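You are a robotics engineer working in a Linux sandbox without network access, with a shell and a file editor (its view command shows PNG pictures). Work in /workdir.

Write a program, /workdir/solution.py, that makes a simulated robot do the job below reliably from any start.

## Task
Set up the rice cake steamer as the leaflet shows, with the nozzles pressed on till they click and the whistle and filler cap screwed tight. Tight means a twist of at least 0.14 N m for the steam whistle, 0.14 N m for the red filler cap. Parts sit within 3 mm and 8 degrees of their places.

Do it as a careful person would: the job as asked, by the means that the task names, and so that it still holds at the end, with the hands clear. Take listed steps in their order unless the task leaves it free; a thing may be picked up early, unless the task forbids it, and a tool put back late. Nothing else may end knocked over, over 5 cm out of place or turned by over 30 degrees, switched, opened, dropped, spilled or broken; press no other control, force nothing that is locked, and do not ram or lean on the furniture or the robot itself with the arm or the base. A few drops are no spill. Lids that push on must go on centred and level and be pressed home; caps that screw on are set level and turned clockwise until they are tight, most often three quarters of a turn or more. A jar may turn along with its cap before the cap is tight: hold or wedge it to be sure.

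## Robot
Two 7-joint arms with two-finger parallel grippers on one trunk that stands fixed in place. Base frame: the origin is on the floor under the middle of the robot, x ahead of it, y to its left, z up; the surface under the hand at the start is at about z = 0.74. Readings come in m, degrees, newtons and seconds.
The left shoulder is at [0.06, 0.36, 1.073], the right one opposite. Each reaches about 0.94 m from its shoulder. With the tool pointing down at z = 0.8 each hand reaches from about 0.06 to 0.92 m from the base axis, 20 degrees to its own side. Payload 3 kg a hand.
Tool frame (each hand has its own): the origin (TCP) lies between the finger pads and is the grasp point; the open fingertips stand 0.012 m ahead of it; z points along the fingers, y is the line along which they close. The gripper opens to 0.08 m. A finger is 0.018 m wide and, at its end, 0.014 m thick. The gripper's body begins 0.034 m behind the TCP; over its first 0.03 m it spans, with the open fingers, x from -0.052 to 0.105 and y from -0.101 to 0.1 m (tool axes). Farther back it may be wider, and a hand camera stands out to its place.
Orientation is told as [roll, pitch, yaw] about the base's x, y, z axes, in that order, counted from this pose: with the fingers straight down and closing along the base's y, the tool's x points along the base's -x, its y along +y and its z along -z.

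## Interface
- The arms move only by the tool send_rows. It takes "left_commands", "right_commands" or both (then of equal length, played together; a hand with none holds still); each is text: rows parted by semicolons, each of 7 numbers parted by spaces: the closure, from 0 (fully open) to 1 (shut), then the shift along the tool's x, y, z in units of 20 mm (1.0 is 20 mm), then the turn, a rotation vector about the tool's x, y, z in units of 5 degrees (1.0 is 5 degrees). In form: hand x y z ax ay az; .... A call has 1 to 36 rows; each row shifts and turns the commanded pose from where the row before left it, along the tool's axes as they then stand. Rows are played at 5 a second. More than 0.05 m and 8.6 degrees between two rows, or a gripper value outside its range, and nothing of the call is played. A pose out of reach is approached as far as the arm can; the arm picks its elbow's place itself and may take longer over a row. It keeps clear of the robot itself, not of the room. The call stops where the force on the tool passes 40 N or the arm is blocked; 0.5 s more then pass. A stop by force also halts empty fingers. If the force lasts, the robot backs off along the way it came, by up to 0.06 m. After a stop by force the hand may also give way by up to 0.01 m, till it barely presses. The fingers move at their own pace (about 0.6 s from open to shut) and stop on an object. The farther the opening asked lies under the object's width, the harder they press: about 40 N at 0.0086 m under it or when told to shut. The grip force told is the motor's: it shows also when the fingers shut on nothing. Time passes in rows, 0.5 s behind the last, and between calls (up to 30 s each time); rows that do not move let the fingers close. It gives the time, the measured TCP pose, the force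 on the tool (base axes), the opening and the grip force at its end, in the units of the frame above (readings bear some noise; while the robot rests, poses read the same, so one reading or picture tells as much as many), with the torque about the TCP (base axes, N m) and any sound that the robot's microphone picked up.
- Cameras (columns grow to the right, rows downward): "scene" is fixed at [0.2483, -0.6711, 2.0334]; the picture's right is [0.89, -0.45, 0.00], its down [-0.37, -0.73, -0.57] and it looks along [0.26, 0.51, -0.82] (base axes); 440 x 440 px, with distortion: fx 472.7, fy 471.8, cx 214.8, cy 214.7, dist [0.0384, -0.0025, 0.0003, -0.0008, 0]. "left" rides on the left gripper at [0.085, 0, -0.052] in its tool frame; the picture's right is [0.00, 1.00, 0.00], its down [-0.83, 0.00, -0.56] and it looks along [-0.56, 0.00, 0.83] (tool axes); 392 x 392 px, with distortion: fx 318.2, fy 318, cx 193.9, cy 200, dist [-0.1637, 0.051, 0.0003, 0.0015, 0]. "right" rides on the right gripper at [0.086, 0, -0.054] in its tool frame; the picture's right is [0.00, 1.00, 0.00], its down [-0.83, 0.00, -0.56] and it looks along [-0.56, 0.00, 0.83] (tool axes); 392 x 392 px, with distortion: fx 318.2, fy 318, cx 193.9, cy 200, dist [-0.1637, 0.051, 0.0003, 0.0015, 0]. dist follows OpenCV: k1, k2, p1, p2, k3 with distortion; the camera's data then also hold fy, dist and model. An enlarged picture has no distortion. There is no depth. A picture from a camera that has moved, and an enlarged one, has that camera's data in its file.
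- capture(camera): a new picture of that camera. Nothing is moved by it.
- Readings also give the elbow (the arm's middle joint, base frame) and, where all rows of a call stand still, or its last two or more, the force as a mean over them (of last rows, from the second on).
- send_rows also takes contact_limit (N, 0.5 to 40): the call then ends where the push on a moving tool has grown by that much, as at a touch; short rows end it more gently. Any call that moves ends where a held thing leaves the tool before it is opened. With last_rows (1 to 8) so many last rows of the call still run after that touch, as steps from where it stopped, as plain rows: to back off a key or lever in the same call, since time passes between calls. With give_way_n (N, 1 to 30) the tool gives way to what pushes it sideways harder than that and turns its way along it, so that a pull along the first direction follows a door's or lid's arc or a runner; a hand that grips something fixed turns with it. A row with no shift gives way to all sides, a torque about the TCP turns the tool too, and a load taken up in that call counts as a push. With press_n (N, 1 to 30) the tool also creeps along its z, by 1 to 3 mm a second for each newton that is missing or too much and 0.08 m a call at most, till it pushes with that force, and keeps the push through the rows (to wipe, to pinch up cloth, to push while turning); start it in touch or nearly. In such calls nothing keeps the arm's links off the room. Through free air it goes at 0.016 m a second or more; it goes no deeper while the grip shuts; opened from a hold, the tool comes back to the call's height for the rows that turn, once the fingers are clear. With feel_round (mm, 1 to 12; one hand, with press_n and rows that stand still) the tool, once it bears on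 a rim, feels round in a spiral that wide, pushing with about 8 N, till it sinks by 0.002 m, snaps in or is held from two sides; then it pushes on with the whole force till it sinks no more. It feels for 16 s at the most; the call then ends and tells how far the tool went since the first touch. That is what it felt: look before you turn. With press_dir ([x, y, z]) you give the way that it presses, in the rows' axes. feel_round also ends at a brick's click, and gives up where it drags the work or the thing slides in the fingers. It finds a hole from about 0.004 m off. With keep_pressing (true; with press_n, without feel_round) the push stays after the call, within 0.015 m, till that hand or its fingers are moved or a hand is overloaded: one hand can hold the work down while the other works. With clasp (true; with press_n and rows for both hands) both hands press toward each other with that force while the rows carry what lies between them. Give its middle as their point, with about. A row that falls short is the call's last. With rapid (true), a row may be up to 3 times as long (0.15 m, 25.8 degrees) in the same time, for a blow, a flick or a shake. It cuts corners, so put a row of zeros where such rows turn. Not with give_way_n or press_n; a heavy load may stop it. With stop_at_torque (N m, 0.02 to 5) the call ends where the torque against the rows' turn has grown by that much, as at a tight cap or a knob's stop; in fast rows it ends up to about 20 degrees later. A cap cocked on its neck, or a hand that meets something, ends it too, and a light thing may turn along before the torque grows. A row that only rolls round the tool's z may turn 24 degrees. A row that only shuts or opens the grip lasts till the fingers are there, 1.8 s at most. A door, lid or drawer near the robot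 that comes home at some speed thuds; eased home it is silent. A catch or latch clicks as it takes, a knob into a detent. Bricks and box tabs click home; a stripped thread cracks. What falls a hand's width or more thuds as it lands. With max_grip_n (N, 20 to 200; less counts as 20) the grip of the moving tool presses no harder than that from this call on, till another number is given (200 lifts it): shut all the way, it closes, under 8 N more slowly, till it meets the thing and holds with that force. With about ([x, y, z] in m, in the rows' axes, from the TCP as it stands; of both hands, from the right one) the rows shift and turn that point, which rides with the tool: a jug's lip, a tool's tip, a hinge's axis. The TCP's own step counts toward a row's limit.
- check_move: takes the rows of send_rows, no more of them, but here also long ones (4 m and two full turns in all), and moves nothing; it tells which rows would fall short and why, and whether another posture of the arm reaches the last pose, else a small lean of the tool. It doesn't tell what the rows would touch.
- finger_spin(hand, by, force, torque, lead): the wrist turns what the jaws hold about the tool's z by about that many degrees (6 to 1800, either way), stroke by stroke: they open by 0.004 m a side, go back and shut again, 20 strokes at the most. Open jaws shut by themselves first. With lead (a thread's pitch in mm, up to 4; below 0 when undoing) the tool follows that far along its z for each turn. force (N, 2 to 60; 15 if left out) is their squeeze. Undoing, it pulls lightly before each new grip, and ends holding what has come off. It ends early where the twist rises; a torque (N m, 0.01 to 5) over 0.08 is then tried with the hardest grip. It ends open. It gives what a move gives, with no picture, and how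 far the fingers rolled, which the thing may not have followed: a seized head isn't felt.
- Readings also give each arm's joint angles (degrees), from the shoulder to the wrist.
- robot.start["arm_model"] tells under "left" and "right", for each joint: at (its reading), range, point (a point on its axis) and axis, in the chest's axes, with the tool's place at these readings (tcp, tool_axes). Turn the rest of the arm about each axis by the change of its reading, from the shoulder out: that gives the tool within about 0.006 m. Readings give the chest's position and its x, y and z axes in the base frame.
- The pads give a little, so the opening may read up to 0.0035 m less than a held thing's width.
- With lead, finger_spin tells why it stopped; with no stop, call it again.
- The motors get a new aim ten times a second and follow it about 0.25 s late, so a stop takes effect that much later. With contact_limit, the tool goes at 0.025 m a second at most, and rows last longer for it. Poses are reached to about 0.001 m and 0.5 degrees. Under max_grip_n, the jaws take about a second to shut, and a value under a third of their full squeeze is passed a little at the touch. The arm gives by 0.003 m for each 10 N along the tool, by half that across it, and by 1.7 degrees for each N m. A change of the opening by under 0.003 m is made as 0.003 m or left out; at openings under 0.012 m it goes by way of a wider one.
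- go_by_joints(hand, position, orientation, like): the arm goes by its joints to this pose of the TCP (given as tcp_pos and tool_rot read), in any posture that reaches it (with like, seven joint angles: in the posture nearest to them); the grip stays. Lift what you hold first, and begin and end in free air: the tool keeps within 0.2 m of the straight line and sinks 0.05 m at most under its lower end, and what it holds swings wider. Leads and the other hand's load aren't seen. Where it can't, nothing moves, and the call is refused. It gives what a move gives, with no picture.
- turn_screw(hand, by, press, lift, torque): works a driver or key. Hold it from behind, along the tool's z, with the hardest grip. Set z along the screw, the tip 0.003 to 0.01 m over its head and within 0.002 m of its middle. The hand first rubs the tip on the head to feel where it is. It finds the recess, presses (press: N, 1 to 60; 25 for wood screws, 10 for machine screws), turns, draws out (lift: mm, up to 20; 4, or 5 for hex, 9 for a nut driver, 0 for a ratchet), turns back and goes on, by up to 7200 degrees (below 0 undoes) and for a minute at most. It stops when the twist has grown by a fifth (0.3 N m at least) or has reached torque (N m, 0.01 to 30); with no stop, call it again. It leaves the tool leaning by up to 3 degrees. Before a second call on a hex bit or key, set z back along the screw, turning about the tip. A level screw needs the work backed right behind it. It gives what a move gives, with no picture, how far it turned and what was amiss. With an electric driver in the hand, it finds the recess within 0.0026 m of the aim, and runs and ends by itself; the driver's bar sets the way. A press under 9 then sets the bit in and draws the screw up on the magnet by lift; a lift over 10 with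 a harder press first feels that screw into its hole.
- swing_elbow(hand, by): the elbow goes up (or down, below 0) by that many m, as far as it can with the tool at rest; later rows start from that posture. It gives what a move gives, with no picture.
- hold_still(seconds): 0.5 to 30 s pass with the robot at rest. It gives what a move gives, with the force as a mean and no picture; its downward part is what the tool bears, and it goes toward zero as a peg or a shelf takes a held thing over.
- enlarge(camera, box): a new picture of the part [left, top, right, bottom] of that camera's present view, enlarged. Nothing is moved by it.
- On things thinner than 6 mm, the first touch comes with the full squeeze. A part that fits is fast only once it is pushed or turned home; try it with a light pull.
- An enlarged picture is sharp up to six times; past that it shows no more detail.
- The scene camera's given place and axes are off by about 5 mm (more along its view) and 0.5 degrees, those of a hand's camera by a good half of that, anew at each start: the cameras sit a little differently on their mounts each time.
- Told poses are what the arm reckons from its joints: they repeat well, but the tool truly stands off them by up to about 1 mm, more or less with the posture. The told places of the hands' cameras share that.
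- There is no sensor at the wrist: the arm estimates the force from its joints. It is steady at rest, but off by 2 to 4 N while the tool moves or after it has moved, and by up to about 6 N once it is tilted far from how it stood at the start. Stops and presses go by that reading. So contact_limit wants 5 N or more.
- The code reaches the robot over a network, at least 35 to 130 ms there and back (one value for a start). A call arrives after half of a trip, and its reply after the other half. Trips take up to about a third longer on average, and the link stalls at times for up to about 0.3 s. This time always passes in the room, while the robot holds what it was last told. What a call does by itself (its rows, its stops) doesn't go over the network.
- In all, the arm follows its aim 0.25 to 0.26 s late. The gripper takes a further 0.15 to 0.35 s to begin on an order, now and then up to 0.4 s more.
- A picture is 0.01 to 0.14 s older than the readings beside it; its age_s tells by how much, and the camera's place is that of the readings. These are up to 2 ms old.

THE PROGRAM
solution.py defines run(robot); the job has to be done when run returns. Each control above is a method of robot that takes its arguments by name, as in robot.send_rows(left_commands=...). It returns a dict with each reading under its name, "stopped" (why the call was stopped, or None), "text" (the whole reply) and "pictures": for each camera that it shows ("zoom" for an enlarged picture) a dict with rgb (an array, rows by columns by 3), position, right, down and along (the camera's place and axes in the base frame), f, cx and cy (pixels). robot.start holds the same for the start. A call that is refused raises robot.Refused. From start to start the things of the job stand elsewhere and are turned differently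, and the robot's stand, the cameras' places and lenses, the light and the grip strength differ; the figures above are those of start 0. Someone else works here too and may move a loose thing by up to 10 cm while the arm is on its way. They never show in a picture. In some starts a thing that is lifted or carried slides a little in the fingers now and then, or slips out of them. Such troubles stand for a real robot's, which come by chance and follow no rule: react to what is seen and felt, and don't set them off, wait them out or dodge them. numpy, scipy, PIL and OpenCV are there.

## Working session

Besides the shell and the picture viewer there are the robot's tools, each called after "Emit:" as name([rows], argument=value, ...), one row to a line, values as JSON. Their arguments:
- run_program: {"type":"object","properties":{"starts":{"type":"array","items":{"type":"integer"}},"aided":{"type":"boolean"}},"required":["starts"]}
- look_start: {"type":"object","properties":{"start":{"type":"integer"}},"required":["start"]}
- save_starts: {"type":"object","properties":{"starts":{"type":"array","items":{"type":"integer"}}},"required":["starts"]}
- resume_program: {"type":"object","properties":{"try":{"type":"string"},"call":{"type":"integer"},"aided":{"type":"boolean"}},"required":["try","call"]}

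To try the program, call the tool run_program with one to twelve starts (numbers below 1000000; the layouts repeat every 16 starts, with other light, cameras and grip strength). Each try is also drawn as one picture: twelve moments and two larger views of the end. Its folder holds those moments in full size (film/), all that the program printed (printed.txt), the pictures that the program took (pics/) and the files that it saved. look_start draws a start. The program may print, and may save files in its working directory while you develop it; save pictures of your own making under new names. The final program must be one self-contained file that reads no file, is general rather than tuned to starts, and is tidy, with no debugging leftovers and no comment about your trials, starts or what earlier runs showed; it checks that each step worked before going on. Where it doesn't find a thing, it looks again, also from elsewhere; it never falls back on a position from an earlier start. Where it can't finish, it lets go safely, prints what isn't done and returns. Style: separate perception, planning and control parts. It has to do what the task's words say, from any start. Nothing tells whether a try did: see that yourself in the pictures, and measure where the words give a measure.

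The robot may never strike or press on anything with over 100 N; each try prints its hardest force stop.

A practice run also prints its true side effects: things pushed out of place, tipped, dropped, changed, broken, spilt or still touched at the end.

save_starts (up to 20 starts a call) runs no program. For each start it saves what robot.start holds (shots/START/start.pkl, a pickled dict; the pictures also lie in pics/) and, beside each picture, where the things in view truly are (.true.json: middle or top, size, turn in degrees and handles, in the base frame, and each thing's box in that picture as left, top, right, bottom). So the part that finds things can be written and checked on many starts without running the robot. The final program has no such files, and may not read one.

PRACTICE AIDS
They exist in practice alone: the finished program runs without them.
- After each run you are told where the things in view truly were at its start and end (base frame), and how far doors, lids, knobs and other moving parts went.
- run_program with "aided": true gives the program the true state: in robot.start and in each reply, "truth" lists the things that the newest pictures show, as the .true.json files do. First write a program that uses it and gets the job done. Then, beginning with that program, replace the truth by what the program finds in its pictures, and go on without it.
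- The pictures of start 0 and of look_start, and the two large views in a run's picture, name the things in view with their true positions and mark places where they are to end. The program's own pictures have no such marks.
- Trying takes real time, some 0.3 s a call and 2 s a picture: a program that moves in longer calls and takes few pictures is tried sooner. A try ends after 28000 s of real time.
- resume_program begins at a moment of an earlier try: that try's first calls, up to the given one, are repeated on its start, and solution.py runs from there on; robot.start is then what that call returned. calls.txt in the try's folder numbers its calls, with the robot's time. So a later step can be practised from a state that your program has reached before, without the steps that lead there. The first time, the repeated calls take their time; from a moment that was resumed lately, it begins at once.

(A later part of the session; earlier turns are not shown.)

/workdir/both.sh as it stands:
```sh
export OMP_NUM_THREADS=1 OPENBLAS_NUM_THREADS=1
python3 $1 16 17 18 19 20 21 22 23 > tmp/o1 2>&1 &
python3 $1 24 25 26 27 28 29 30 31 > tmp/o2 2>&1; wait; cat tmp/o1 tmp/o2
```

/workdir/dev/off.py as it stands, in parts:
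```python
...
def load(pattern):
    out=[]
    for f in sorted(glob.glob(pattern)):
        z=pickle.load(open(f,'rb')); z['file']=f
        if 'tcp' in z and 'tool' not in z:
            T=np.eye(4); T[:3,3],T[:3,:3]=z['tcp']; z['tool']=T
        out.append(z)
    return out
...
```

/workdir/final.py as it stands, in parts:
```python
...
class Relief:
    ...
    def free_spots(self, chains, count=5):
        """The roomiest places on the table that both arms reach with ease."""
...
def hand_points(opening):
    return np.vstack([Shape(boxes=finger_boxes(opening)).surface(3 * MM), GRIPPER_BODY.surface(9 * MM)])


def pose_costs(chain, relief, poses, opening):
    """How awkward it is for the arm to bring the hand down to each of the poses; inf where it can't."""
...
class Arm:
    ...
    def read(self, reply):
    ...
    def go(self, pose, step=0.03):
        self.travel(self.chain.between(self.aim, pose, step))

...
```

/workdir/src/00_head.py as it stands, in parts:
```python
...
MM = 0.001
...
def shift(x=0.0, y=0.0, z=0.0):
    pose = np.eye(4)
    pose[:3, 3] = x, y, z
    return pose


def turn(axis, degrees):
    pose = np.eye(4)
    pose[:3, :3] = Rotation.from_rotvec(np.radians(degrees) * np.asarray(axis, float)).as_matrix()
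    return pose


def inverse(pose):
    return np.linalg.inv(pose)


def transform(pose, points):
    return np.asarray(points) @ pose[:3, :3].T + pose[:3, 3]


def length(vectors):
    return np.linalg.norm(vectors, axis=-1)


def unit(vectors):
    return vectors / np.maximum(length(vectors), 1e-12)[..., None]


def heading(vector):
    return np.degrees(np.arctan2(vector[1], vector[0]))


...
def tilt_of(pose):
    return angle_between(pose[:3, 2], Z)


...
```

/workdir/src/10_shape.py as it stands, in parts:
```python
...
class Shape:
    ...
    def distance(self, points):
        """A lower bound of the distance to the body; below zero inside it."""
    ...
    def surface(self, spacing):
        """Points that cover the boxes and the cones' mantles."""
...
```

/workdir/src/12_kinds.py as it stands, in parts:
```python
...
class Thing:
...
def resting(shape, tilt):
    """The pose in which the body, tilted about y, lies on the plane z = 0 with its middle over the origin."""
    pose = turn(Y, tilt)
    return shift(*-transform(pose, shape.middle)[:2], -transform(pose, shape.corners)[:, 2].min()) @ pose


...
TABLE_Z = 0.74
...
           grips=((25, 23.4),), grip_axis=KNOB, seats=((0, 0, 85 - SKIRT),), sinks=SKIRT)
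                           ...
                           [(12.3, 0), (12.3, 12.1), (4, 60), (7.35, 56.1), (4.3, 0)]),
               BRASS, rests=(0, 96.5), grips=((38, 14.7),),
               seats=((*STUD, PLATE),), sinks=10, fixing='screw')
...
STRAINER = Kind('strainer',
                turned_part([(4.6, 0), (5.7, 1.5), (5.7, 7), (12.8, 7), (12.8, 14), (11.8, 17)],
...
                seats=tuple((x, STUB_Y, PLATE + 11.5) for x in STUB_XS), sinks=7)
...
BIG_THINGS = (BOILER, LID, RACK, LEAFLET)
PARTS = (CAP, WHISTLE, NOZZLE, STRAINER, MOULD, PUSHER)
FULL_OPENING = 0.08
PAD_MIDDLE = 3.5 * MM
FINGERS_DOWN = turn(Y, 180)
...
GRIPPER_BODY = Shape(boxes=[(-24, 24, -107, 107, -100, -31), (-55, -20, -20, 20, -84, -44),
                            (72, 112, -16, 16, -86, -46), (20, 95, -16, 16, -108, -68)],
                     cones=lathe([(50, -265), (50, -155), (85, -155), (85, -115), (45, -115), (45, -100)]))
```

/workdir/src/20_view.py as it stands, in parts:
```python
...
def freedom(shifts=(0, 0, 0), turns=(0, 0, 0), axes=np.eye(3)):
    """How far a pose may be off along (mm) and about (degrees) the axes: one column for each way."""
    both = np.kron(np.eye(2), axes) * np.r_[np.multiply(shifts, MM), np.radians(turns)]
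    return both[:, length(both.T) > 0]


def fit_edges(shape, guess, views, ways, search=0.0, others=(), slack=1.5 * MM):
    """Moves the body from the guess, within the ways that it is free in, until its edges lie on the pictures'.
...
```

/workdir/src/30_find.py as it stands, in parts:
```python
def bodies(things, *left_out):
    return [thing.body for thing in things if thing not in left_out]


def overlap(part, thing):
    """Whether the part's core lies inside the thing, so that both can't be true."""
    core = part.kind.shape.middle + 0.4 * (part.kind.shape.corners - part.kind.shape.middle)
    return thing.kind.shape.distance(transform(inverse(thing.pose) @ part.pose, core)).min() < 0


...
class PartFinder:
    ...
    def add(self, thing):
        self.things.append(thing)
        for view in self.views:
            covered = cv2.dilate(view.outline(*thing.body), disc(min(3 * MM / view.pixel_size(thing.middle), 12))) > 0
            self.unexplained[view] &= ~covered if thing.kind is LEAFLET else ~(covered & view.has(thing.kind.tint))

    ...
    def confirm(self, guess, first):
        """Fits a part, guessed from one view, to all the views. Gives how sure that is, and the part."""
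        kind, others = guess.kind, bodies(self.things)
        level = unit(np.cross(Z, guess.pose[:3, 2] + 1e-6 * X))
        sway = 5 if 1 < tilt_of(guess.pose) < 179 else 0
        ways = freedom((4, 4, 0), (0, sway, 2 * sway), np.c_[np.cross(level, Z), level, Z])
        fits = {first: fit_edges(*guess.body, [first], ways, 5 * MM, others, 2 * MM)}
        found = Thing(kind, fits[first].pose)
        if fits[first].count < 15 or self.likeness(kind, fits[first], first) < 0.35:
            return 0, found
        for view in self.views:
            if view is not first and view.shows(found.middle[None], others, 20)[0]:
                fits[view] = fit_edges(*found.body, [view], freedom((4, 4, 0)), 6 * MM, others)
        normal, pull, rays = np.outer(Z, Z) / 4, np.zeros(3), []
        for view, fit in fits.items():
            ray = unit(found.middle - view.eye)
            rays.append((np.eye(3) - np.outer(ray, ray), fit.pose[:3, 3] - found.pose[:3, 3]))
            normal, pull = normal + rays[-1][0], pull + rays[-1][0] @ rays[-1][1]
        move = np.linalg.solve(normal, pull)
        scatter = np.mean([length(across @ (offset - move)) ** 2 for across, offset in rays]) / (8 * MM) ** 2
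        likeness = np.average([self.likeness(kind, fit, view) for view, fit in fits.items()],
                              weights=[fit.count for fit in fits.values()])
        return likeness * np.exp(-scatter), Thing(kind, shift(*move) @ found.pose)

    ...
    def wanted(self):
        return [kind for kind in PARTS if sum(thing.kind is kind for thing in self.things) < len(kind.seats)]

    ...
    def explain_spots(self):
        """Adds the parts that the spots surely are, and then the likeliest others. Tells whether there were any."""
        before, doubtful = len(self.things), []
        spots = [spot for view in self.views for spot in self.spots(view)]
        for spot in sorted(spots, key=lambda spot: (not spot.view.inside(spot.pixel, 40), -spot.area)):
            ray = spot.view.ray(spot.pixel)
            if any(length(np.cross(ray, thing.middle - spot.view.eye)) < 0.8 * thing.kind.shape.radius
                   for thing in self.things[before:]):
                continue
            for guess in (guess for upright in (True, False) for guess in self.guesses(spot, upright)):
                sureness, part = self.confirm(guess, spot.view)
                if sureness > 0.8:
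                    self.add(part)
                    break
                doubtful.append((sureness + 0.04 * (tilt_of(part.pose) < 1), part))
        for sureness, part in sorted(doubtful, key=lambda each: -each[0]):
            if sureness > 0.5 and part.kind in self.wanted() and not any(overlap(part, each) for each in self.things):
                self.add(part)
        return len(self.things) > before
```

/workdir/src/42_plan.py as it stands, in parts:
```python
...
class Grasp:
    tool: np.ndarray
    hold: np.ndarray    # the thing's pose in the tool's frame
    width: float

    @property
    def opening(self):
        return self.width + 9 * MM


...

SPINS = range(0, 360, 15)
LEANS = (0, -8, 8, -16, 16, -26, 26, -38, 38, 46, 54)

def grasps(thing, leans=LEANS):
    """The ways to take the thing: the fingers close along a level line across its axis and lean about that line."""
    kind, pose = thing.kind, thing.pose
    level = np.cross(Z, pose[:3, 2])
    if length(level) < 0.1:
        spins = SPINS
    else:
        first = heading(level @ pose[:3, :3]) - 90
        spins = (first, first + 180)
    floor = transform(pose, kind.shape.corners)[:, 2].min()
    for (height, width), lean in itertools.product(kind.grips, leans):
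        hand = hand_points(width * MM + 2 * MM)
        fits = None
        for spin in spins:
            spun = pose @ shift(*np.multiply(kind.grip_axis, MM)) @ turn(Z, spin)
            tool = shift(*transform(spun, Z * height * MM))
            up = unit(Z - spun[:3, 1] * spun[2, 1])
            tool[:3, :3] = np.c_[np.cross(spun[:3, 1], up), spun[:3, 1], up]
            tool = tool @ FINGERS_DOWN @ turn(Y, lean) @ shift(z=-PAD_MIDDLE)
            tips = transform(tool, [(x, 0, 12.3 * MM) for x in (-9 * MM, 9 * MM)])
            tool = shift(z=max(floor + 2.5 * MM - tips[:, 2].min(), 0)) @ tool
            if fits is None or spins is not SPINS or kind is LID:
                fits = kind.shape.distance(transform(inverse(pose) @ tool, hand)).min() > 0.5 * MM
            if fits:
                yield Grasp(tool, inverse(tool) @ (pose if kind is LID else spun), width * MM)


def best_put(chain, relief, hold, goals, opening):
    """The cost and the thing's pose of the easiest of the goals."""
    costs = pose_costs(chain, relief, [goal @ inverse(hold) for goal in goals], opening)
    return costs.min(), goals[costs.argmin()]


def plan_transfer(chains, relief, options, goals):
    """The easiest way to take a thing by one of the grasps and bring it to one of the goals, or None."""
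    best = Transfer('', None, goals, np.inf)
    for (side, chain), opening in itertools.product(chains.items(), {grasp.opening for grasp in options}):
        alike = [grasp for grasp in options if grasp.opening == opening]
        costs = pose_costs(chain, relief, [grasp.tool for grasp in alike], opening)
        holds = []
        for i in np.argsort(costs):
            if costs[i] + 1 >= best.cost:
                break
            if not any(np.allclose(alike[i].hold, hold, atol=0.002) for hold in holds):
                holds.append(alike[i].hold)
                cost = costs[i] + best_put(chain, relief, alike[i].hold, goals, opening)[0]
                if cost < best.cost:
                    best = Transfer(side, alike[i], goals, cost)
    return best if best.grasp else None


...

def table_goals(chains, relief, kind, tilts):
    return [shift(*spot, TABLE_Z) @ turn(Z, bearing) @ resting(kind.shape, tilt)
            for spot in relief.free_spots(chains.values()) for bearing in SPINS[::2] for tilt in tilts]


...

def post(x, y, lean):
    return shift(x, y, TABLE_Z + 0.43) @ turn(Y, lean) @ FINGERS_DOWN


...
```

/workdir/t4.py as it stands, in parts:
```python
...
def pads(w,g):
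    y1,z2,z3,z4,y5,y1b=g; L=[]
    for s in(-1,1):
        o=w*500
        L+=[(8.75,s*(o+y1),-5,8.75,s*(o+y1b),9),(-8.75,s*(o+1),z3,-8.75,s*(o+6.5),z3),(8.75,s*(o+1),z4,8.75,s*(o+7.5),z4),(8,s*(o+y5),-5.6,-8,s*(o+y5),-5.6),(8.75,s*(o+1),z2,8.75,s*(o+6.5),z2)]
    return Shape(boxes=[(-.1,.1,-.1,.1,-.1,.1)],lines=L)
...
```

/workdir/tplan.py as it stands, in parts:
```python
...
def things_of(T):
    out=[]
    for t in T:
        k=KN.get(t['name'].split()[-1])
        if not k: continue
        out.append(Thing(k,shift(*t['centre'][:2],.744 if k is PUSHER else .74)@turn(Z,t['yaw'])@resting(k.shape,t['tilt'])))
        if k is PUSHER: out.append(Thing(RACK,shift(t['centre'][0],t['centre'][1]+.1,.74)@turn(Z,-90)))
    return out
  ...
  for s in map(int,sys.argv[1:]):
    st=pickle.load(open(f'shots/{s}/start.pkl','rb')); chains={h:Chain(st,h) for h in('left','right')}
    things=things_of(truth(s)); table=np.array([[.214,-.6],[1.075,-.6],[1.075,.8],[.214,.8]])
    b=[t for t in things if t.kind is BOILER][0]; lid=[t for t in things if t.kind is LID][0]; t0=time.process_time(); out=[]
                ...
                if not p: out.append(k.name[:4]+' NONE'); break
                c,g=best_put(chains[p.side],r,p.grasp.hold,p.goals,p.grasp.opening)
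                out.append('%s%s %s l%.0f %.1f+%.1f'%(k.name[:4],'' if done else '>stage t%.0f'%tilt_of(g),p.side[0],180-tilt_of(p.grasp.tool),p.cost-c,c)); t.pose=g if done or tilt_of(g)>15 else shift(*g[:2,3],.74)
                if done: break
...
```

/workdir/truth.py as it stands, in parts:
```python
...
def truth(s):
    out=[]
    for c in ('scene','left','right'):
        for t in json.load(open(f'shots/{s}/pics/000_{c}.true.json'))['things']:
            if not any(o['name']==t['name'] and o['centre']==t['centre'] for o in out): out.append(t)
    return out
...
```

```bash
cd /workdir; python3 - <<'EOF'
s=open('src/30_find.py').read()
s=s.replace('''        level = unit(np.cross(Z, guess.pose[:3, 2] + 1e-6 * X))
        sway = 5 if 1 < tilt_of(guess.pose) < 179 else 0
        ways = freedom((4, 4, 0), (0, sway, 2 * sway), np.c_[np.cross(level, Z), level, Z])
        fits = {first: fit_edges(*guess.body, [first], ways, 5 * MM, others, 2 * MM)}
''','''        fits = {first: fit_edges(*guess.body, [first], freedom((4, 4, 0), (0, 0, 10)), 5 * MM, others, 2 * MM)}
''')
s=s.replace('''        for sureness, part in sorted(doubtful, key=lambda each: -each[0]):
            if sureness > 0.5 and part.kind in self.wanted() and not any(overlap(part, each) for each in self.things):
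                self.add(part)
''','''        sure = len(self.things)
        for sureness, part in sorted(doubtful, key=lambda each: -each[0]):
            alone = all(length(part.middle - other.middle) > 0.05 for other in self.things[sure:])
            if sureness > 0.5 and alone and part.kind in self.wanted() and not overlaps(part, self.things):
                self.add(part)
''')
s=s.replace('''def overlap(part, thing):
    """Whether the part's core lies inside the thing, so that both can't be true."""''','''def overlaps(part, things):
    """Whether the part's core lies inside one of the things, so that it can't be true."""''')
s=s.replace("    return thing.kind.shape.distance(transform(inverse(thing.pose) @ part.pose, core)).min() < 0","    return any(shape.distance(transform(inverse(pose) @ part.pose, core)).min() < 0 for shape, pose in bodies(things))")
open('src/30_find.py','w').write(s)
s=open('src/12_kinds.py').read()
s=s.replace("(72, 112, -16, 16, -86, -46), (20, 95, -16, 16, -108, -68)],","(72, 112, -16, 16, -76, -56), (78, 106, -16, 16, -82, -50),\n                            (82, 100, -16, 16, -86, -46), (20, 60, -16, 16, -108, -72), (55, 90, -16, 16, -96, -60)],")
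s=s.replace("grips=((38, 14.7),)","grips=((44, 14.7),)")
open('src/12_kinds.py','w').write(s)
s=open('src/42_plan.py').read()
s=s.replace('''    width: float

    @property
    def opening(self):
        return self.width + 9 * MM
''','''    width: float        # of the thing between the shut pads
    opening: float      # of the fingers on their way down
    risk: float = 0.0
''')
a=s.index('def grasps('); b=s.index('def best_put')
s=s[:a]+'''def tool_at(point, closing, lean, floor):
    """The tool with its pads round the point, or as near as the floor lets the fingertips."""
    up = unit(Z - closing * closing[2])
    tool = shift(*point)
    tool[:3, :3] = np.c_[np.cross(closing, up), closing, up]
    tool = tool @ FINGERS_DOWN @ turn(Y, lean) @ shift(z=-PAD_MIDDLE)
    tips = transform(tool, [(x, 0, 12.3 * MM) for x in (-9 * MM, 9 * MM)])
    return shift(z=max(floor + 2.5 * MM - tips[:, 2].min(), 0)) @ tool


def grasps(thing, leans=LEANS):
    """The ways to take the thing. The fingers close along a level line and lean about that line.

    That line crosses the thing's axis. Of a lying rod it may do so aslant, as the shutting pads swing the rod
    square; and a short lying thing can be taken by its two ends.
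    """
    kind, pose = thing.kind, thing.pose
    level = np.cross(Z, pose[:3, 2])
    first = heading(level @ pose[:3, :3]) - 90
    spins = SPINS if length(level) < 0.1 or kind is LID else (first, first + 180)
    lying, long = abs(tilt_of(pose) - 90) < 12, np.ptp(kind.shape.corners[:, 2])
    floor = transform(pose, kind.shape.corners)[:, 2].min()
    for (height, width), lean, spin in itertools.product(np.multiply(kind.grips, MM), leans, spins):
        spun = pose @ shift(*np.multiply(kind.grip_axis, MM)) @ turn(Z, spin)
        point = transform(spun, height * Z)
        tool = tool_at(point, spun[:3, 1], lean, floor)
        hold = inverse(tool) @ (pose if kind is LID else spun)
        if not hand_clears(kind, tuple(np.round(hold, 4).flat), width):
            continue
        yield Grasp(tool, hold, width, width + PLAY, risk=abs(hold[0, 1]) if kind is LID else 0)
        for slant in (-50, -35, -20, 20, 35, 50) if lying and long > 3 * width else ():
            aslant = tool_at(point, turn(Z, slant)[:3, :3] @ spun[:3, 1], lean, floor)
            across = transform(inverse(aslant) @ pose, kind.shape.surface(3 * MM))
            reach = np.abs(across[np.abs(across @ np.cross(aslant[2, :3], Y)) < 16 * MM, 1]).max()
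            if 2 * reach + PLAY < FULL_OPENING:
                yield Grasp(aslant, hold, width, np.ceil((2 * reach + PLAY) / 0.004) * 0.004, risk=2 + abs(slant) / 15)
        if lying and long + PLAY < FULL_OPENING:
            tool = tool_at(thing.middle, np.cross(spun[:3, 1], Z), lean, floor)
            yield Grasp(tool, inverse(tool) @ spun, long, long + PLAY + 2 * MM, risk=3)


@functools.lru_cache(maxsize=256)
def hand_clears(kind, hold, width):
    """Whether the hand touches the thing that it holds with nothing but its pads."""
    points = transform(inverse(np.reshape(hold, (4, 4))), hand_points(width + 2 * MM))
    near = length(points - kind.shape.middle) < kind.shape.radius + 5 * MM
    return np.all(kind.shape.distance(points[near]) > 0.5 * MM)


'''+s[b:]
s=s.replace("SPINS = range","PLAY = 9 * MM       # how much wider than a thing the fingers open\nSPINS = range")
s=s.replace("costs = pose_costs(chain, relief, [grasp.tool for grasp in alike], opening)\n","costs = pose_costs(chain, relief, [grasp.tool for grasp in alike], opening) + [grasp.risk for grasp in alike]\n")
s=s.replace("best_put(chain, relief, alike[i].hold, goals, opening)[0]","best_put(chain, relief, alike[i].hold, goals, alike[i].width)[0]")
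s=s.replace("def best_put(chain, relief, hold, goals, opening):","def best_put(chain, relief, hold, goals, width):").replace("for goal in goals], opening)","for goal in goals], width + PLAY)")
s=s.replace("{grasp.opening for grasp in options}):","sorted({grasp.opening for grasp in options})):")
a=s.index('def table_goals'); b=s.index('def post(')
s=s[:a]+'''def can_be_righted(chains, relief, kind, goals):
    """Those of the poses in which a lying thing can be taken with the lean that it needs to be stood up."""
    grasp = min(grasps(Thing(kind, goals[0]), (46,)), key=lambda each: each.risk + each.hold[2, 2], default=None)
    if not grasp:
        return goals
    tools = [goal @ inverse(goals[0]) @ grasp.tool for goal in goals]
    costs = np.min([pose_costs(chain, relief, tools, grasp.opening) for chain in chains.values()], 0)
    return [goal for goal, cost in zip(goals, costs) if cost <= costs.min() + 1]


def plan_staging(chains, relief, thing):
    """A transfer to a free place on the table, where the thing then stands as nearly upright as can be.

    A thing that is set down a little aslant rights itself when it is let go.
    """
    kind, options, spots = thing.kind, list(grasps(thing)), relief.free_spots(chains.values())

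    def goals(tilt):
        rest = resting(kind.shape, tilt)
        poses = [shift(*spot, TABLE_Z) @ turn(Z, bearing) @ rest for spot in spots for bearing in SPINS[::2]]
        return can_be_righted(chains, relief, kind, poses) if abs(tilt) > 15 else poses

    stages = [(0, -10, 10) if tilt_of(thing.pose) > 45 else (0,)] + [(-rest, rest) for rest in kind.rests[1:]]
    for tilts in stages if spots else ():
        transfers = [plan_transfer(chains, relief, options, goals(tilt)) for tilt in tilts]
        if any(transfers):
            return min(filter(None, transfers), key=lambda each: each.cost + tilt_of(each.goals[0]) / 8)
    return None


'''+s[b:]
open('src/42_plan.py','w').write(s)
s=open('tplan.py').read()
s=s.replace("st=pickle.load(open(f'shots/{s}/start.pkl','rb'))","st=pickle.load(open(f'data/{s}/start.pkl','rb'))").replace("things=things_of(truth(s)); table=np.array([[.214,-.6],[1.075,-.6],[1.075,.8],[.214,.8]])","KK={k.name:k for k in (*BIG_THINGS,*PARTS)}; table,things=pickle.load(open(f'data/{s}/found.pkl','rb')); things=[Thing(KK[n],p) for n,p in things]\n    for t in things:\n        low=transform(t.pose,t.kind.shape.corners)[:,2].min()-.74\n        if low<.003: t.pose[2,3]-=low").replace("p.goals,p.grasp.opening","p.goals,p.grasp.width")
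s=s.replace("out.append('%s%s %s l%.0f %.1f+%.1f'%(k.name[:4],","(done and p.cost-c<4 and (c<4 or k is STRAINER)) or out.append('r%.0f %s%s %s l%.0f %.1f+%.1f'%(p.grasp.risk,k.name[:4],")
open('tplan.py','w').write(s)
EOF
bash both.sh tfind.py | cut -c1-14,50-; bash both.sh tplan.py
```

```text
16 19 3.5+2.4s0.83 | margin 0.12 0.76 0.64 filler cap | low 0.76 whistle
17 19 3.3+2.6s0.94 | margin 0.15 0.76 0.61 filler cap | low 0.63 whistle
18 19 3.0+4.0s0.79 | margin 0.05 0.52 0.47 whistle | low 0.52 whistle
19 19 4.5+3.3s0.89 | margin 0.13 0.75 0.61 filler cap | low 0.67 whistle
20 19 3.5+2.4s0.94 | margin 0.11 0.74 0.64 filler cap | low 0.70 whistle
21 19 3.0+2.4s0.86 | margin 0.09 0.68 0.59 filler cap | low 0.62 whistle
22 19 3.4+5.9s 0.94 | margin 0.11 0.70 0.59 strainer | low 0.70 strainer
23 19 3.3+2.9s0.87 | margin 0.15 0.75 0.60 filler cap | low 0.67 whistle
24 19 3.6+2.5s0.85 | margin 0.11 0.77 0.67 filler cap | low 0.74 whistle
25 19 3.1+3.6s0.90 | margin 0.13 0.75 0.62 filler cap | low 0.74 pusher
26 19 3.1+2.0s0.79 | margin 0.09 0.69 0.60 filler cap | low 0.62 whistle
27 19 3.1+4.1s0.91 | margin 0.06 0.73 0.67 filler cap | low 0.65 whistle
28 19 3.3+3.8s0.92 | margin 0.07 0.75 0.68 filler cap | low 0.66 whistle
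29 19 3.4+2.4s0.86 | margin 0.08 0.68 0.59 filler cap | low 0.68 filler cap
30 19 3.5+2.9s0.90 | margin 0.11 0.80 0.69 filler cap | low 0.55 whistle
31 19 3.4+2.2s0.85 | margin 0.13 0.79 0.65 filler cap | low 0.74 whistle
16 9.7s r0 whis>stage t0 l l26 4.1+7.4
17 10.8s r0 fill>stage t0 r l0 1.8+1.5 | r0 fill>stage t0 r l0 1.5+1.5 | r0 fill>stage t0 r l0 1.5+1.5 | r4 whis>stage t10 r l16 7.8+7.4 | r0 stra>stage t0 r l0 1.6+1.5 | r0 stra>stage t0 r l26 4.2+3.6 | r0 moul r l26 3.9+4.0 | r0 push r l26 3.6+4.1
18 10.0s r0 whis>stage t0 r l26 4.0+7.3 | stra NONE | r0 stra l l8 5.0+7.1 | r0 moul r l26 4.1+3.6
19 14.9s r0 fill>stage t0 r l8 2.5+2.2 | r3 whis>stage t96 l l8 5.6+2.1 | r0 whis>stage t10 l l38 4.7+5.5 | r0 stra r l8 4.1+7.1
20 7.0s r3 whis>stage t10 l l38 8.0+5.5
21 15.0s r3 whis>stage t96 l l0 6.6+1.5 | r0 whis>stage t10 l l46 5.4+4.8 | r0 stra r l26 5.1+8.7 | stra NONE
22 9.5s r0 whis>stage t10 r l16 3.6+7.5
23 15.7s r3 whis>stage t96 l l26 7.5+3.6 | r0 whis>stage t10 l l16 3.1+7.3 | stra NONE
24 15.2s r0 fill>stage t0 r l26 4.1+3.6 | r3 whis>stage t96 r l0 4.7+1.5 | r0 whis>stage t0 r l26 3.8+7.3 | r0 stra r l8 4.2+7.2
25 14.8s r3 whis>stage t96 r l0 4.9+1.5 | r0 whis>stage t0 r l26 4.1+7.3
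26 14.0s r4 whis>stage t96 r l26 19.4+3.8 | r0 whis>stage t10 r l46 5.5+4.9 | r0 nozz l l0 12.9+1.5
27 16.6s r0 fill>stage t0 r l0 3.6+1.6 | r0 fill>stage t0 r l0 1.6+1.6 | r0 fill>stage t0 r l0 1.6+1.6 | r4 whis>stage t96 l l0 6.8+1.4 | r0 whis>stage t10 l l46 5.4+4.8
28 15.8s fill NONE | r3 whis>stage t96 r l8 6.0+2.1 | r0 whis>stage t0 r l26 3.6+7.3 | stra NONE | stra NONE
29 6.9s r0 fill r l0 6.6+2.2 | r0 whis>stage t0 r l26 4.1+7.5 | r0 stra r l38 5.4+9.5
30 6.4s r0 fill>stage t0 r l38 5.6+4.6 | whis NONE
31 14.9s fill NONE | r3 whis>stage t96 r l8 7.3+2.1 | r0 whis>stage t10 r l38 4.6+5.6
```

```bash
cd /workdir && ls && wc -l src/*.py && cat build.py && cat src/00_head.py src/10_shape.py
```

```text
both.sh
build.py
data
dev
final.py
mont.py
pics
runs
shots
solution.py
src
start0
t1.py
t10.py
t11.py
t2.py
t3.py
t4.py
t5.py
t6.py
t7.py
t8.py
t9.py
tfind.py
tmp
tplan.py
truth.py
   81 src/00_head.py
  106 src/10_shape.py
  144 src/12_kinds.py
  191 src/20_view.py
   40 src/25_locate.py
  242 src/30_find.py
  143 src/40_reach.py
  145 src/42_plan.py
  104 src/50_arm.py
 1196 total
"""build.py [dev modules...]: joins src/*.py into solution.py; dev modules are appended for practice runs."""
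import glob,sys
text='\n\n'.join(open(f).read() for f in sorted(glob.glob('/workdir/src/*.py')))
open('/workdir/final.py','w').write(text)
for m in sys.argv[1:]: text+='\n\n'+open(f'/workdir/dev/{m}.py').read()
open('/workdir/solution.py','w').write(text); compile(text,'solution.py','exec'); print(len(text.split('\n')),'lines')
"""Sets up the rice cake steamer as its leaflet shows.

The order is: lid on the boiler, filler cap, whistle, four nozzles, four strainers, four moulds, pusher.

The file has five parts: models (what the things look like), perception (where they are), planning
(how a hand can take and set them), control (moving the arms) and the job that ties these together.
Poses are 4 x 4 matrices in the base frame, lengths are metres and angles degrees unless noted.
"""
import functools
import itertools
from dataclasses import dataclass

import cv2
import numpy as np
from scipy.ndimage import find_objects
from scipy.spatial.transform import Rotation

MM = 0.001
X, Y, Z = np.eye(3)


def shift(x=0.0, y=0.0, z=0.0):
    pose = np.eye(4)
    pose[:3, 3] = x, y, z
    return pose


def turn(axis, degrees):
    pose = np.eye(4)
    pose[:3, :3] = Rotation.from_rotvec(np.radians(degrees) * np.asarray(axis, float)).as_matrix()
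    return pose


def inverse(pose):
    return np.linalg.inv(pose)


def transform(pose, points):
    return np.asarray(points) @ pose[:3, :3].T + pose[:3, 3]


def length(vectors):
    return np.linalg.norm(vectors, axis=-1)


def unit(vectors):
    return vectors / np.maximum(length(vectors), 1e-12)[..., None]


def heading(vector):
    return np.degrees(np.arctan2(vector[1], vector[0]))


def angle_between(a, b):
    return np.degrees(np.arccos(np.clip(np.dot(unit(a), unit(b)), -1, 1)))


def tilt_of(pose):
    return angle_between(pose[:3, 2], Z)


def wrap(degrees):
    return (degrees + 180) % 360 - 180


def nudged(pose, change):
    """The pose shifted by change[:3] and turned about its own origin by the rotation vector change[3:]."""
    result = pose.copy()
    result[:3, :3] = Rotation.from_rotvec(change[3:]).as_matrix() @ pose[:3, :3]
    result[:3, 3] += change[:3]
    return result


def difference(pose, start):
    """The change that nudges start onto pose."""
    spin = Rotation.from_matrix(pose[:3, :3] @ start[:3, :3].T).as_rotvec()
    return np.r_[pose[:3, 3] - start[:3, 3], spin]


def disc(radius):
    return cv2.getStructuringElement(cv2.MORPH_ELLIPSE, (2 * int(radius) + 1,) * 2)
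# ======================================================================================================
# Models
# ======================================================================================================

class Shape:
    """A rigid body made of upright cones and boxes, with the edges that show on it. Given in mm.

    cones: (x, y, z0, z1, r0, r1); boxes: (x0, x1, y0, y1, z0, z1); rings: (x, y, z, r);
    lines: (x0, y0, z0, x1, y1, z1). The outlines of the taller cones count as edges, too.
    dots: (z, r, count) of a ring of dark holes in its top.
    """

    def __init__(self, cones=(), boxes=(), rings=(), lines=(), dots=None):
        self.dots = dots
        self.cones = np.reshape(cones, (-1, 6)) * MM
        self.boxes = np.reshape(boxes, (-1, 3, 2)) * MM
        self.rings = np.reshape(rings, (-1, 4)) * MM
        self.lines = np.reshape(lines, (-1, 2, 3)) * MM
        self.hulls = [np.vstack([circle(x, y, z0, r0, 24), circle(x, y, z1, r1, 24)])
                      for x, y, z0, z1, r0, r1 in self.cones]
        self.hulls += [np.array(list(itertools.product(*box))) for box in self.boxes]
        self.corners = np.vstack(self.hulls)
        self.middle = (self.corners.min(0) + self.corners.max(0)) / 2
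        self.radius = length(self.corners - self.middle).max()

    def distance(self, points):
        """A lower bound of the distance to the body; below zero inside it."""
        nearest = np.full(len(points), np.inf)
        if len(self.cones):
            x, y, z0, z1, r0, r1 = self.cones.T
            z = points[:, 2:]
            slope = (r1 - r0) / (z1 - z0)
            out = np.hypot(points[:, :1] - x, points[:, 1:2] - y) - r0 - slope * (np.clip(z, z0, z1) - z0)
            nearest = np.maximum(out / np.hypot(1, slope), np.maximum(z0 - z, z - z1)).min(1)
        if len(self.boxes):
            out = np.maximum(self.boxes[:, :, 0] - points[:, None], points[:, None] - self.boxes[:, :, 1])
            nearest = np.minimum(nearest, out.max(2).min(1))
        return nearest

    def hides(self, points, eye, margin):
        """Which of the points the body, grown by the margin, hides from the eye."""
        rays = unit(eye - points)
        along = np.einsum('ij,ij->i', self.middle - points, rays)
        reach = self.radius + abs(margin)
        hidden = np.zeros(len(points), bool)
        live = np.flatnonzero(length(points + along[:, None] * rays - self.middle) < reach)
        gone, end = np.maximum(along - reach, MM), np.minimum(along + reach, length(eye - points))
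        while len(live):
            gap = self.distance(points[live] + gone[live, None] * rays[live]) - margin
            hidden[live[gap < 0]] = True
            gone[live] += np.maximum(gap, MM + 0.02 * gone[live])
            live = live[(gap >= 0) & (gone[live] < end[live])]
        return hidden

    def edges(self, eye, spacing):
        """Points on the edges that the eye can see, and the edges' directions there."""
        points, directions = [], []
        for x, y, z, r in self.rings:
            ring = circle(x, y, z, r, max(10, int(2 * np.pi * r / spacing)))
            points.append(ring)
            directions.append(np.cross(Z, ring - (x, y, z)) / r)
        lines = list(self.lines)
        for x, y, z0, z1, r0, r1 in self.cones[self.cones[:, 3] - self.cones[:, 2] > 5 * MM]:
            aside = eye[:2] - (x, y)
            cosine = (r0 + (r1 - r0) * (eye[2] - z0) / (z1 - z0)) / max(length(aside), 1e-9)
            for side in (-1, 1) if abs(cosine) < 0.7 else ():
                angle = np.arctan2(aside[1], aside[0]) + side * np.arccos(cosine)
                out = np.array([np.cos(angle), np.sin(angle), 0])
                lines.append((out * r0 + (x, y, z0), out * r1 + (x, y, z1)))
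        for start, end in lines:
            seen = length(np.cross(end - start, unit(eye - start)))
            count = int(np.clip(seen / spacing, 1, 60))
            points.append(start + (np.arange(count)[:, None] + 0.5) / count * (end - start))
            directions.append(np.tile(unit(end - start), (count, 1)))
        points, directions = np.vstack(points), np.vstack(directions)
        seen = ~self.hides(points, eye, -0.15 * MM)
        return points[seen], directions[seen]

    def surface(self, spacing):
        """Points that cover the boxes and the cones' mantles."""
        def steps(low, high):
            return np.linspace(low, high, 2 + int((high - low) / spacing))

        points = [circle(x, y, z, np.interp(z, (z0, z1), (r0, r1)), 8 + int(2 * np.pi * r0 / spacing))
                  for x, y, z0, z1, r0, r1 in self.cones for z in steps(z0, z1)]
        for box in self.boxes:
            grid = np.array(list(itertools.product(*(steps(*span) for span in box))))
            points.append(grid[np.isclose(grid[:, :, None], box).any((1, 2))])
        return np.vstack(points)


def circle(x, y, z, radius, count):
    angles = np.arange(count) * 2 * np.pi / count
    return np.c_[x + radius * np.cos(angles), y + radius * np.sin(angles), np.full(count, z)]


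def lathe(profile, x=0.0, y=0.0):
    """The cones of a turned profile of (radius, height) pairs."""
    return [(x, y, z0, z1, r0, r1) for (r0, z0), (r1, z1) in zip(profile, profile[1:]) if z1 > z0]


def rectangle(half_x, half_y, z, corner=0.0):
    """The four sides of a level rectangle, leaving out its corners."""
    x, y = half_x - corner, half_y - corner
    return [line for s in (-1, 1) for line in ((-x, s * half_y, z, x, s * half_y, z),
                                               (s * half_x, -y, z, s * half_x, y, z))]
```

```bash
cd /workdir && cat src/12_kinds.py
```

```text
@dataclass(eq=False)
class Kind:
    """A sort of thing. Its frame has z up along its axis and the origin under its foot. Given in mm."""
    name: str
    shape: Shape
    tint: tuple
    face: tuple = ()            # big things: (x, half length, half width, z) of what shows from above
    rests: tuple = (0,)         # the tilts in which it can lie on a level surface
    grips: tuple = ()           # (height, width) of the places where the pads can hold it
    grip_axis: tuple = (0, 0)
    seats: tuple = ()           # (x, y, z) of its places, on the lid or (the lid's own) on the boiler
    sinks: float = 0            # how far it goes down from meeting its place to being home
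    fixing: str = 'set'         # 'set', 'press' or 'screw'


@dataclass(eq=False)
class Thing:
    kind: Kind
    pose: np.ndarray

    @property
    def body(self):
        return self.kind.shape, self.pose

    @property
    def middle(self):
        return transform(self.pose, self.kind.shape.middle)


def resting(shape, tilt):
    """The pose in which the body, tilted about y, lies on the plane z = 0 with its middle over the origin."""
    pose = turn(Y, tilt)
    return shift(*-transform(pose, shape.middle)[:2], -transform(pose, shape.corners)[:, 2].min()) @ pose


def lid_shape():
    stubs = [(x, STUB_Y) for x in STUB_XS]
    posts = [(stub, [(5.8, 0), (5.8, 6.8), (4.3, 8.7)]) for stub in stubs]
    posts += [(KNOB, [(9, 0), (11.7, 12), (11.7, 22), (9.5, 25)]),
              (NECK, [(11.55, 0), (11.55, 10), (10.3, 11.5)]),
              (TUBE, [(9.65, 0), (9.65, 30.1)]),
              (STUD, [(3.5, 0), (3.5, 8.5), (2.5, 10)])]
    rings = [(stub, z, r) for stub in stubs for z, r in ((0, 5.6), (8.7, 3.8))]
    rings += [(NECK, 0, 11.55), (NECK, 11.5, 9.8), (TUBE, 0, 9.65), (TUBE, 30.1, 9.65), (TUBE, 30.1, 7.45),
              (KNOB, 23.5, 11)]
    return Shape(cones=[cone for at, profile in posts for cone in lathe([(r, PLATE + z) for r, z in profile], *at)],
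                 boxes=[(-134, 134, -69, 69, SKIRT, PLATE), (-128, 128, -63, 63, 0, SKIRT)],
                 rings=[(*at, PLATE + z, r) for at, z, r in rings],
                 lines=rectangle(134, 69, PLATE, 2))


def leaflet_shape():
    """A folded card: its face rises from the front edge at x = 0, and a prop stands behind it."""
    slope = np.tan(np.radians(60))
    steps = [(x, x + 12, -210, 210, max(x * slope - 10, 0), 5 + x * slope) for x in range(0, 165, 6)]
    sides = [(0, y, 5, 165, y, 5 + 165 * slope) for y in (-210, 210)]
    return Shape(boxes=[*steps, (165, 215, -210, 210, 0, 290), (10, 215, -210, 210, 0, 4)], lines=[(0, -210, 5, 0, 210, 5), *sides])


def turned_part(profile, rings, dots=None):
    return Shape(lathe(profile), rings=[(0, 0, z, r) for r, z in rings], dots=dots)


# Tints: the lowest and highest log(green / red), log(green / blue) and brightness.
GREEN = ((0.25, 0.0, 0), (2.0, 2.0, 1))
STEEL = ((-0.22, -0.3, 0), (0.2, 0.3, 1))
SILVER = ((-0.2, -0.25, 0.27), (0.2, 0.3, 1))
BRASS = ((-0.8, 0.6, 0.12), (0.15, 4.0, 1))
BAMBOO = ((-0.35, 0.35, 0.08), (0.15, 1.4, 1))
WOOD = ((-0.8, 0.2, 0.08), (-0.25, 1.0, 1))
RED = ((-4.0, -0.3, 0.15), (-0.8, 0.5, 1))
TINTS = (GREEN, STEEL, SILVER, BRASS, BAMBOO, WOOD, RED)

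TABLE_Z = 0.74
SKIRT, PLATE = 8, 10.3
STUB_XS, STUB_Y = (-90, -30, 30, 90), -32
KNOB, NECK, STUD, TUBE = (0, 18), (-90, 33), (55, 33), (108, 36)
RACK_HOLES = (-100, -50, 0, 50, 100)

BOILER = Kind('boiler', tint=STEEL, face=(0, 132, 67, 85), shape=Shape(
    boxes=[(-132, 132, -67, 67, 0, 85), (-148, 148, -30, 30, 55, 75)],
    lines=rectangle(132, 67, 85, 6) + rectangle(129, 64, 85, 6)))
RACK = Kind('rack', tint=WOOD, face=(0, 125, 28, 24), shape=Shape(
    boxes=[(-125, 125, -28, 28, 0, 24)], lines=rectangle(125, 28, 24, 2),
    rings=[(x, 0, 24, 5.9) for x in RACK_HOLES]))
LEAFLET = Kind('leaflet', leaflet_shape(), STEEL, face=(60, 60, 215, 8))
LID = Kind('lid', lid_shape(), STEEL, face=(0, 134, 69, PLATE),
           grips=((25, 23.4),), grip_axis=KNOB, seats=((0, 0, 85 - SKIRT),), sinks=SKIRT)
CAP = Kind('filler cap',
           turned_part([(16.5, 0), (17.1, 1), (17.1, 13), (16.2, 14.2)], [(16.2, 14.2), (16.5, 0), (12.3, 0)]),
           RED, rests=(0, 90, 180), grips=((7, 34.2),),
           seats=((*NECK, PLATE),), sinks=11.5, fixing='screw')
WHISTLE = Kind('whistle',
               turned_part([(12.4, 0), (12.4, 12.1), (7.35, 12.1), (7.35, 56.1), (4, 60)],
                           [(12.3, 0), (12.3, 12.1), (4, 60), (7.35, 56.1), (4.3, 0)]),
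               BRASS, rests=(0, 96.5), grips=((44, 14.7),),
               seats=((*STUD, PLATE),), sinks=10, fixing='screw')
NOZZLE = Kind('nozzle',
              turned_part([(21, 0), (21, 3.5), (13.5, 3.5), (13.5, 15.5), (12.4, 18.5)],
                          [(21, 0), (21, 3.5), (12.4, 18.5), (7.4, 18.5), (7.4, 0)]),
              BRASS, rests=(0, 120, 180), grips=((13.8, 27), (2, 42)),
              seats=tuple((x, STUB_Y, PLATE) for x in STUB_XS), sinks=8.7, fixing='press')
STRAINER = Kind('strainer',
                turned_part([(4.6, 0), (5.7, 1.5), (5.7, 7), (12.8, 7), (12.8, 14), (11.8, 17)],
                            [(11.8, 17), (12.8, 7), (4.6, 0)], dots=(17, 9.2, 12)),
                SILVER, rests=(0, 41, 90, 180), grips=((15, 25.6),),
                seats=tuple((x, STUB_Y, PLATE + 11.5) for x in STUB_XS), sinks=7)
MOULD = Kind('mould', turned_part([(19, 0), (19, 72)], [(19, 72), (15.45, 72), (19, 0), (16, 0)]),
             BAMBOO, rests=(0, 90), grips=((61, 38),),
             seats=tuple((x, STUB_Y, PLATE + 3.5) for x in STUB_XS), sinks=25)
PUSHER = Kind('pusher',
              turned_part([(4, 0), (5.45, 2), (5.45, 86), (7.5, 86), (8.9, 89), (8.9, 116), (7.5, 118)],
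                          [(8.6, 116.7), (8.35, 87.8)]),
              WOOD, rests=(0, 88), grips=((104, 17.8),), seats=((*TUBE, PLATE),), sinks=30)
BIG_THINGS = (BOILER, LID, RACK, LEAFLET)
PARTS = (CAP, WHISTLE, NOZZLE, STRAINER, MOULD, PUSHER)

FULL_OPENING = 0.08
PAD_MIDDLE = 3.5 * MM
FINGERS_DOWN = turn(Y, 180)
NOMINAL_MOUNT = shift(0.0862, 0, -0.0543) @ turn(Y, -34.23) @ turn(Z, 90)
PICTURE_SIZE = 392
PAD_BOXES = ((0, 262, 120, 382), (272, 262, 392, 382))     # where the open pads show in the hand's picture


def finger_boxes(opening):
    half = opening / 2 / MM
    return [(-x, x, *sorted((side * (half + y0), side * (half + y1))), z0, z1) for side in (-1, 1)
            for x, y0, y1, z0, z1 in ((9, 0, 14.5, -6, 12.3), (10, 7, 21, -14, -5), (11, 10, 27, -40, -13))]


def pad_edges(opening):
    """The edges of the finger pads in the tool's frame."""
    half = opening / 2 / MM
    edges = [(8.75, 9.4, -5, 8.75, 9.4, 9), (-8.75, 1, -5.18, -8.75, 6.5, -5.18), (8.75, 1, 9.89, 8.75, 7.5, 9.89),
             (8, 8, -5.6, -8, 8, -5.6), (8.75, 1, -5.1, 8.75, 6.5, -5.1)]
    return Shape(boxes=[(-0.1, 0.1) * 3], lines=[(x0, side * (half + y0), z0, x1, side * (half + y1), z1)
                                                 for side in (-1, 1) for x0, y0, z0, x1, y1, z1 in edges])


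GRIPPER_BODY = Shape(boxes=[(-24, 24, -107, 107, -100, -31), (-55, -20, -20, 20, -84, -44),
                            (72, 112, -16, 16, -76, -56), (78, 106, -16, 16, -82, -50),
                            (82, 100, -16, 16, -86, -46), (20, 60, -16, 16, -108, -72), (55, 90, -16, 16, -96, -60)],
                     cones=lathe([(50, -265), (50, -155), (85, -155), (85, -115), (45, -115), (45, -100)]))
```

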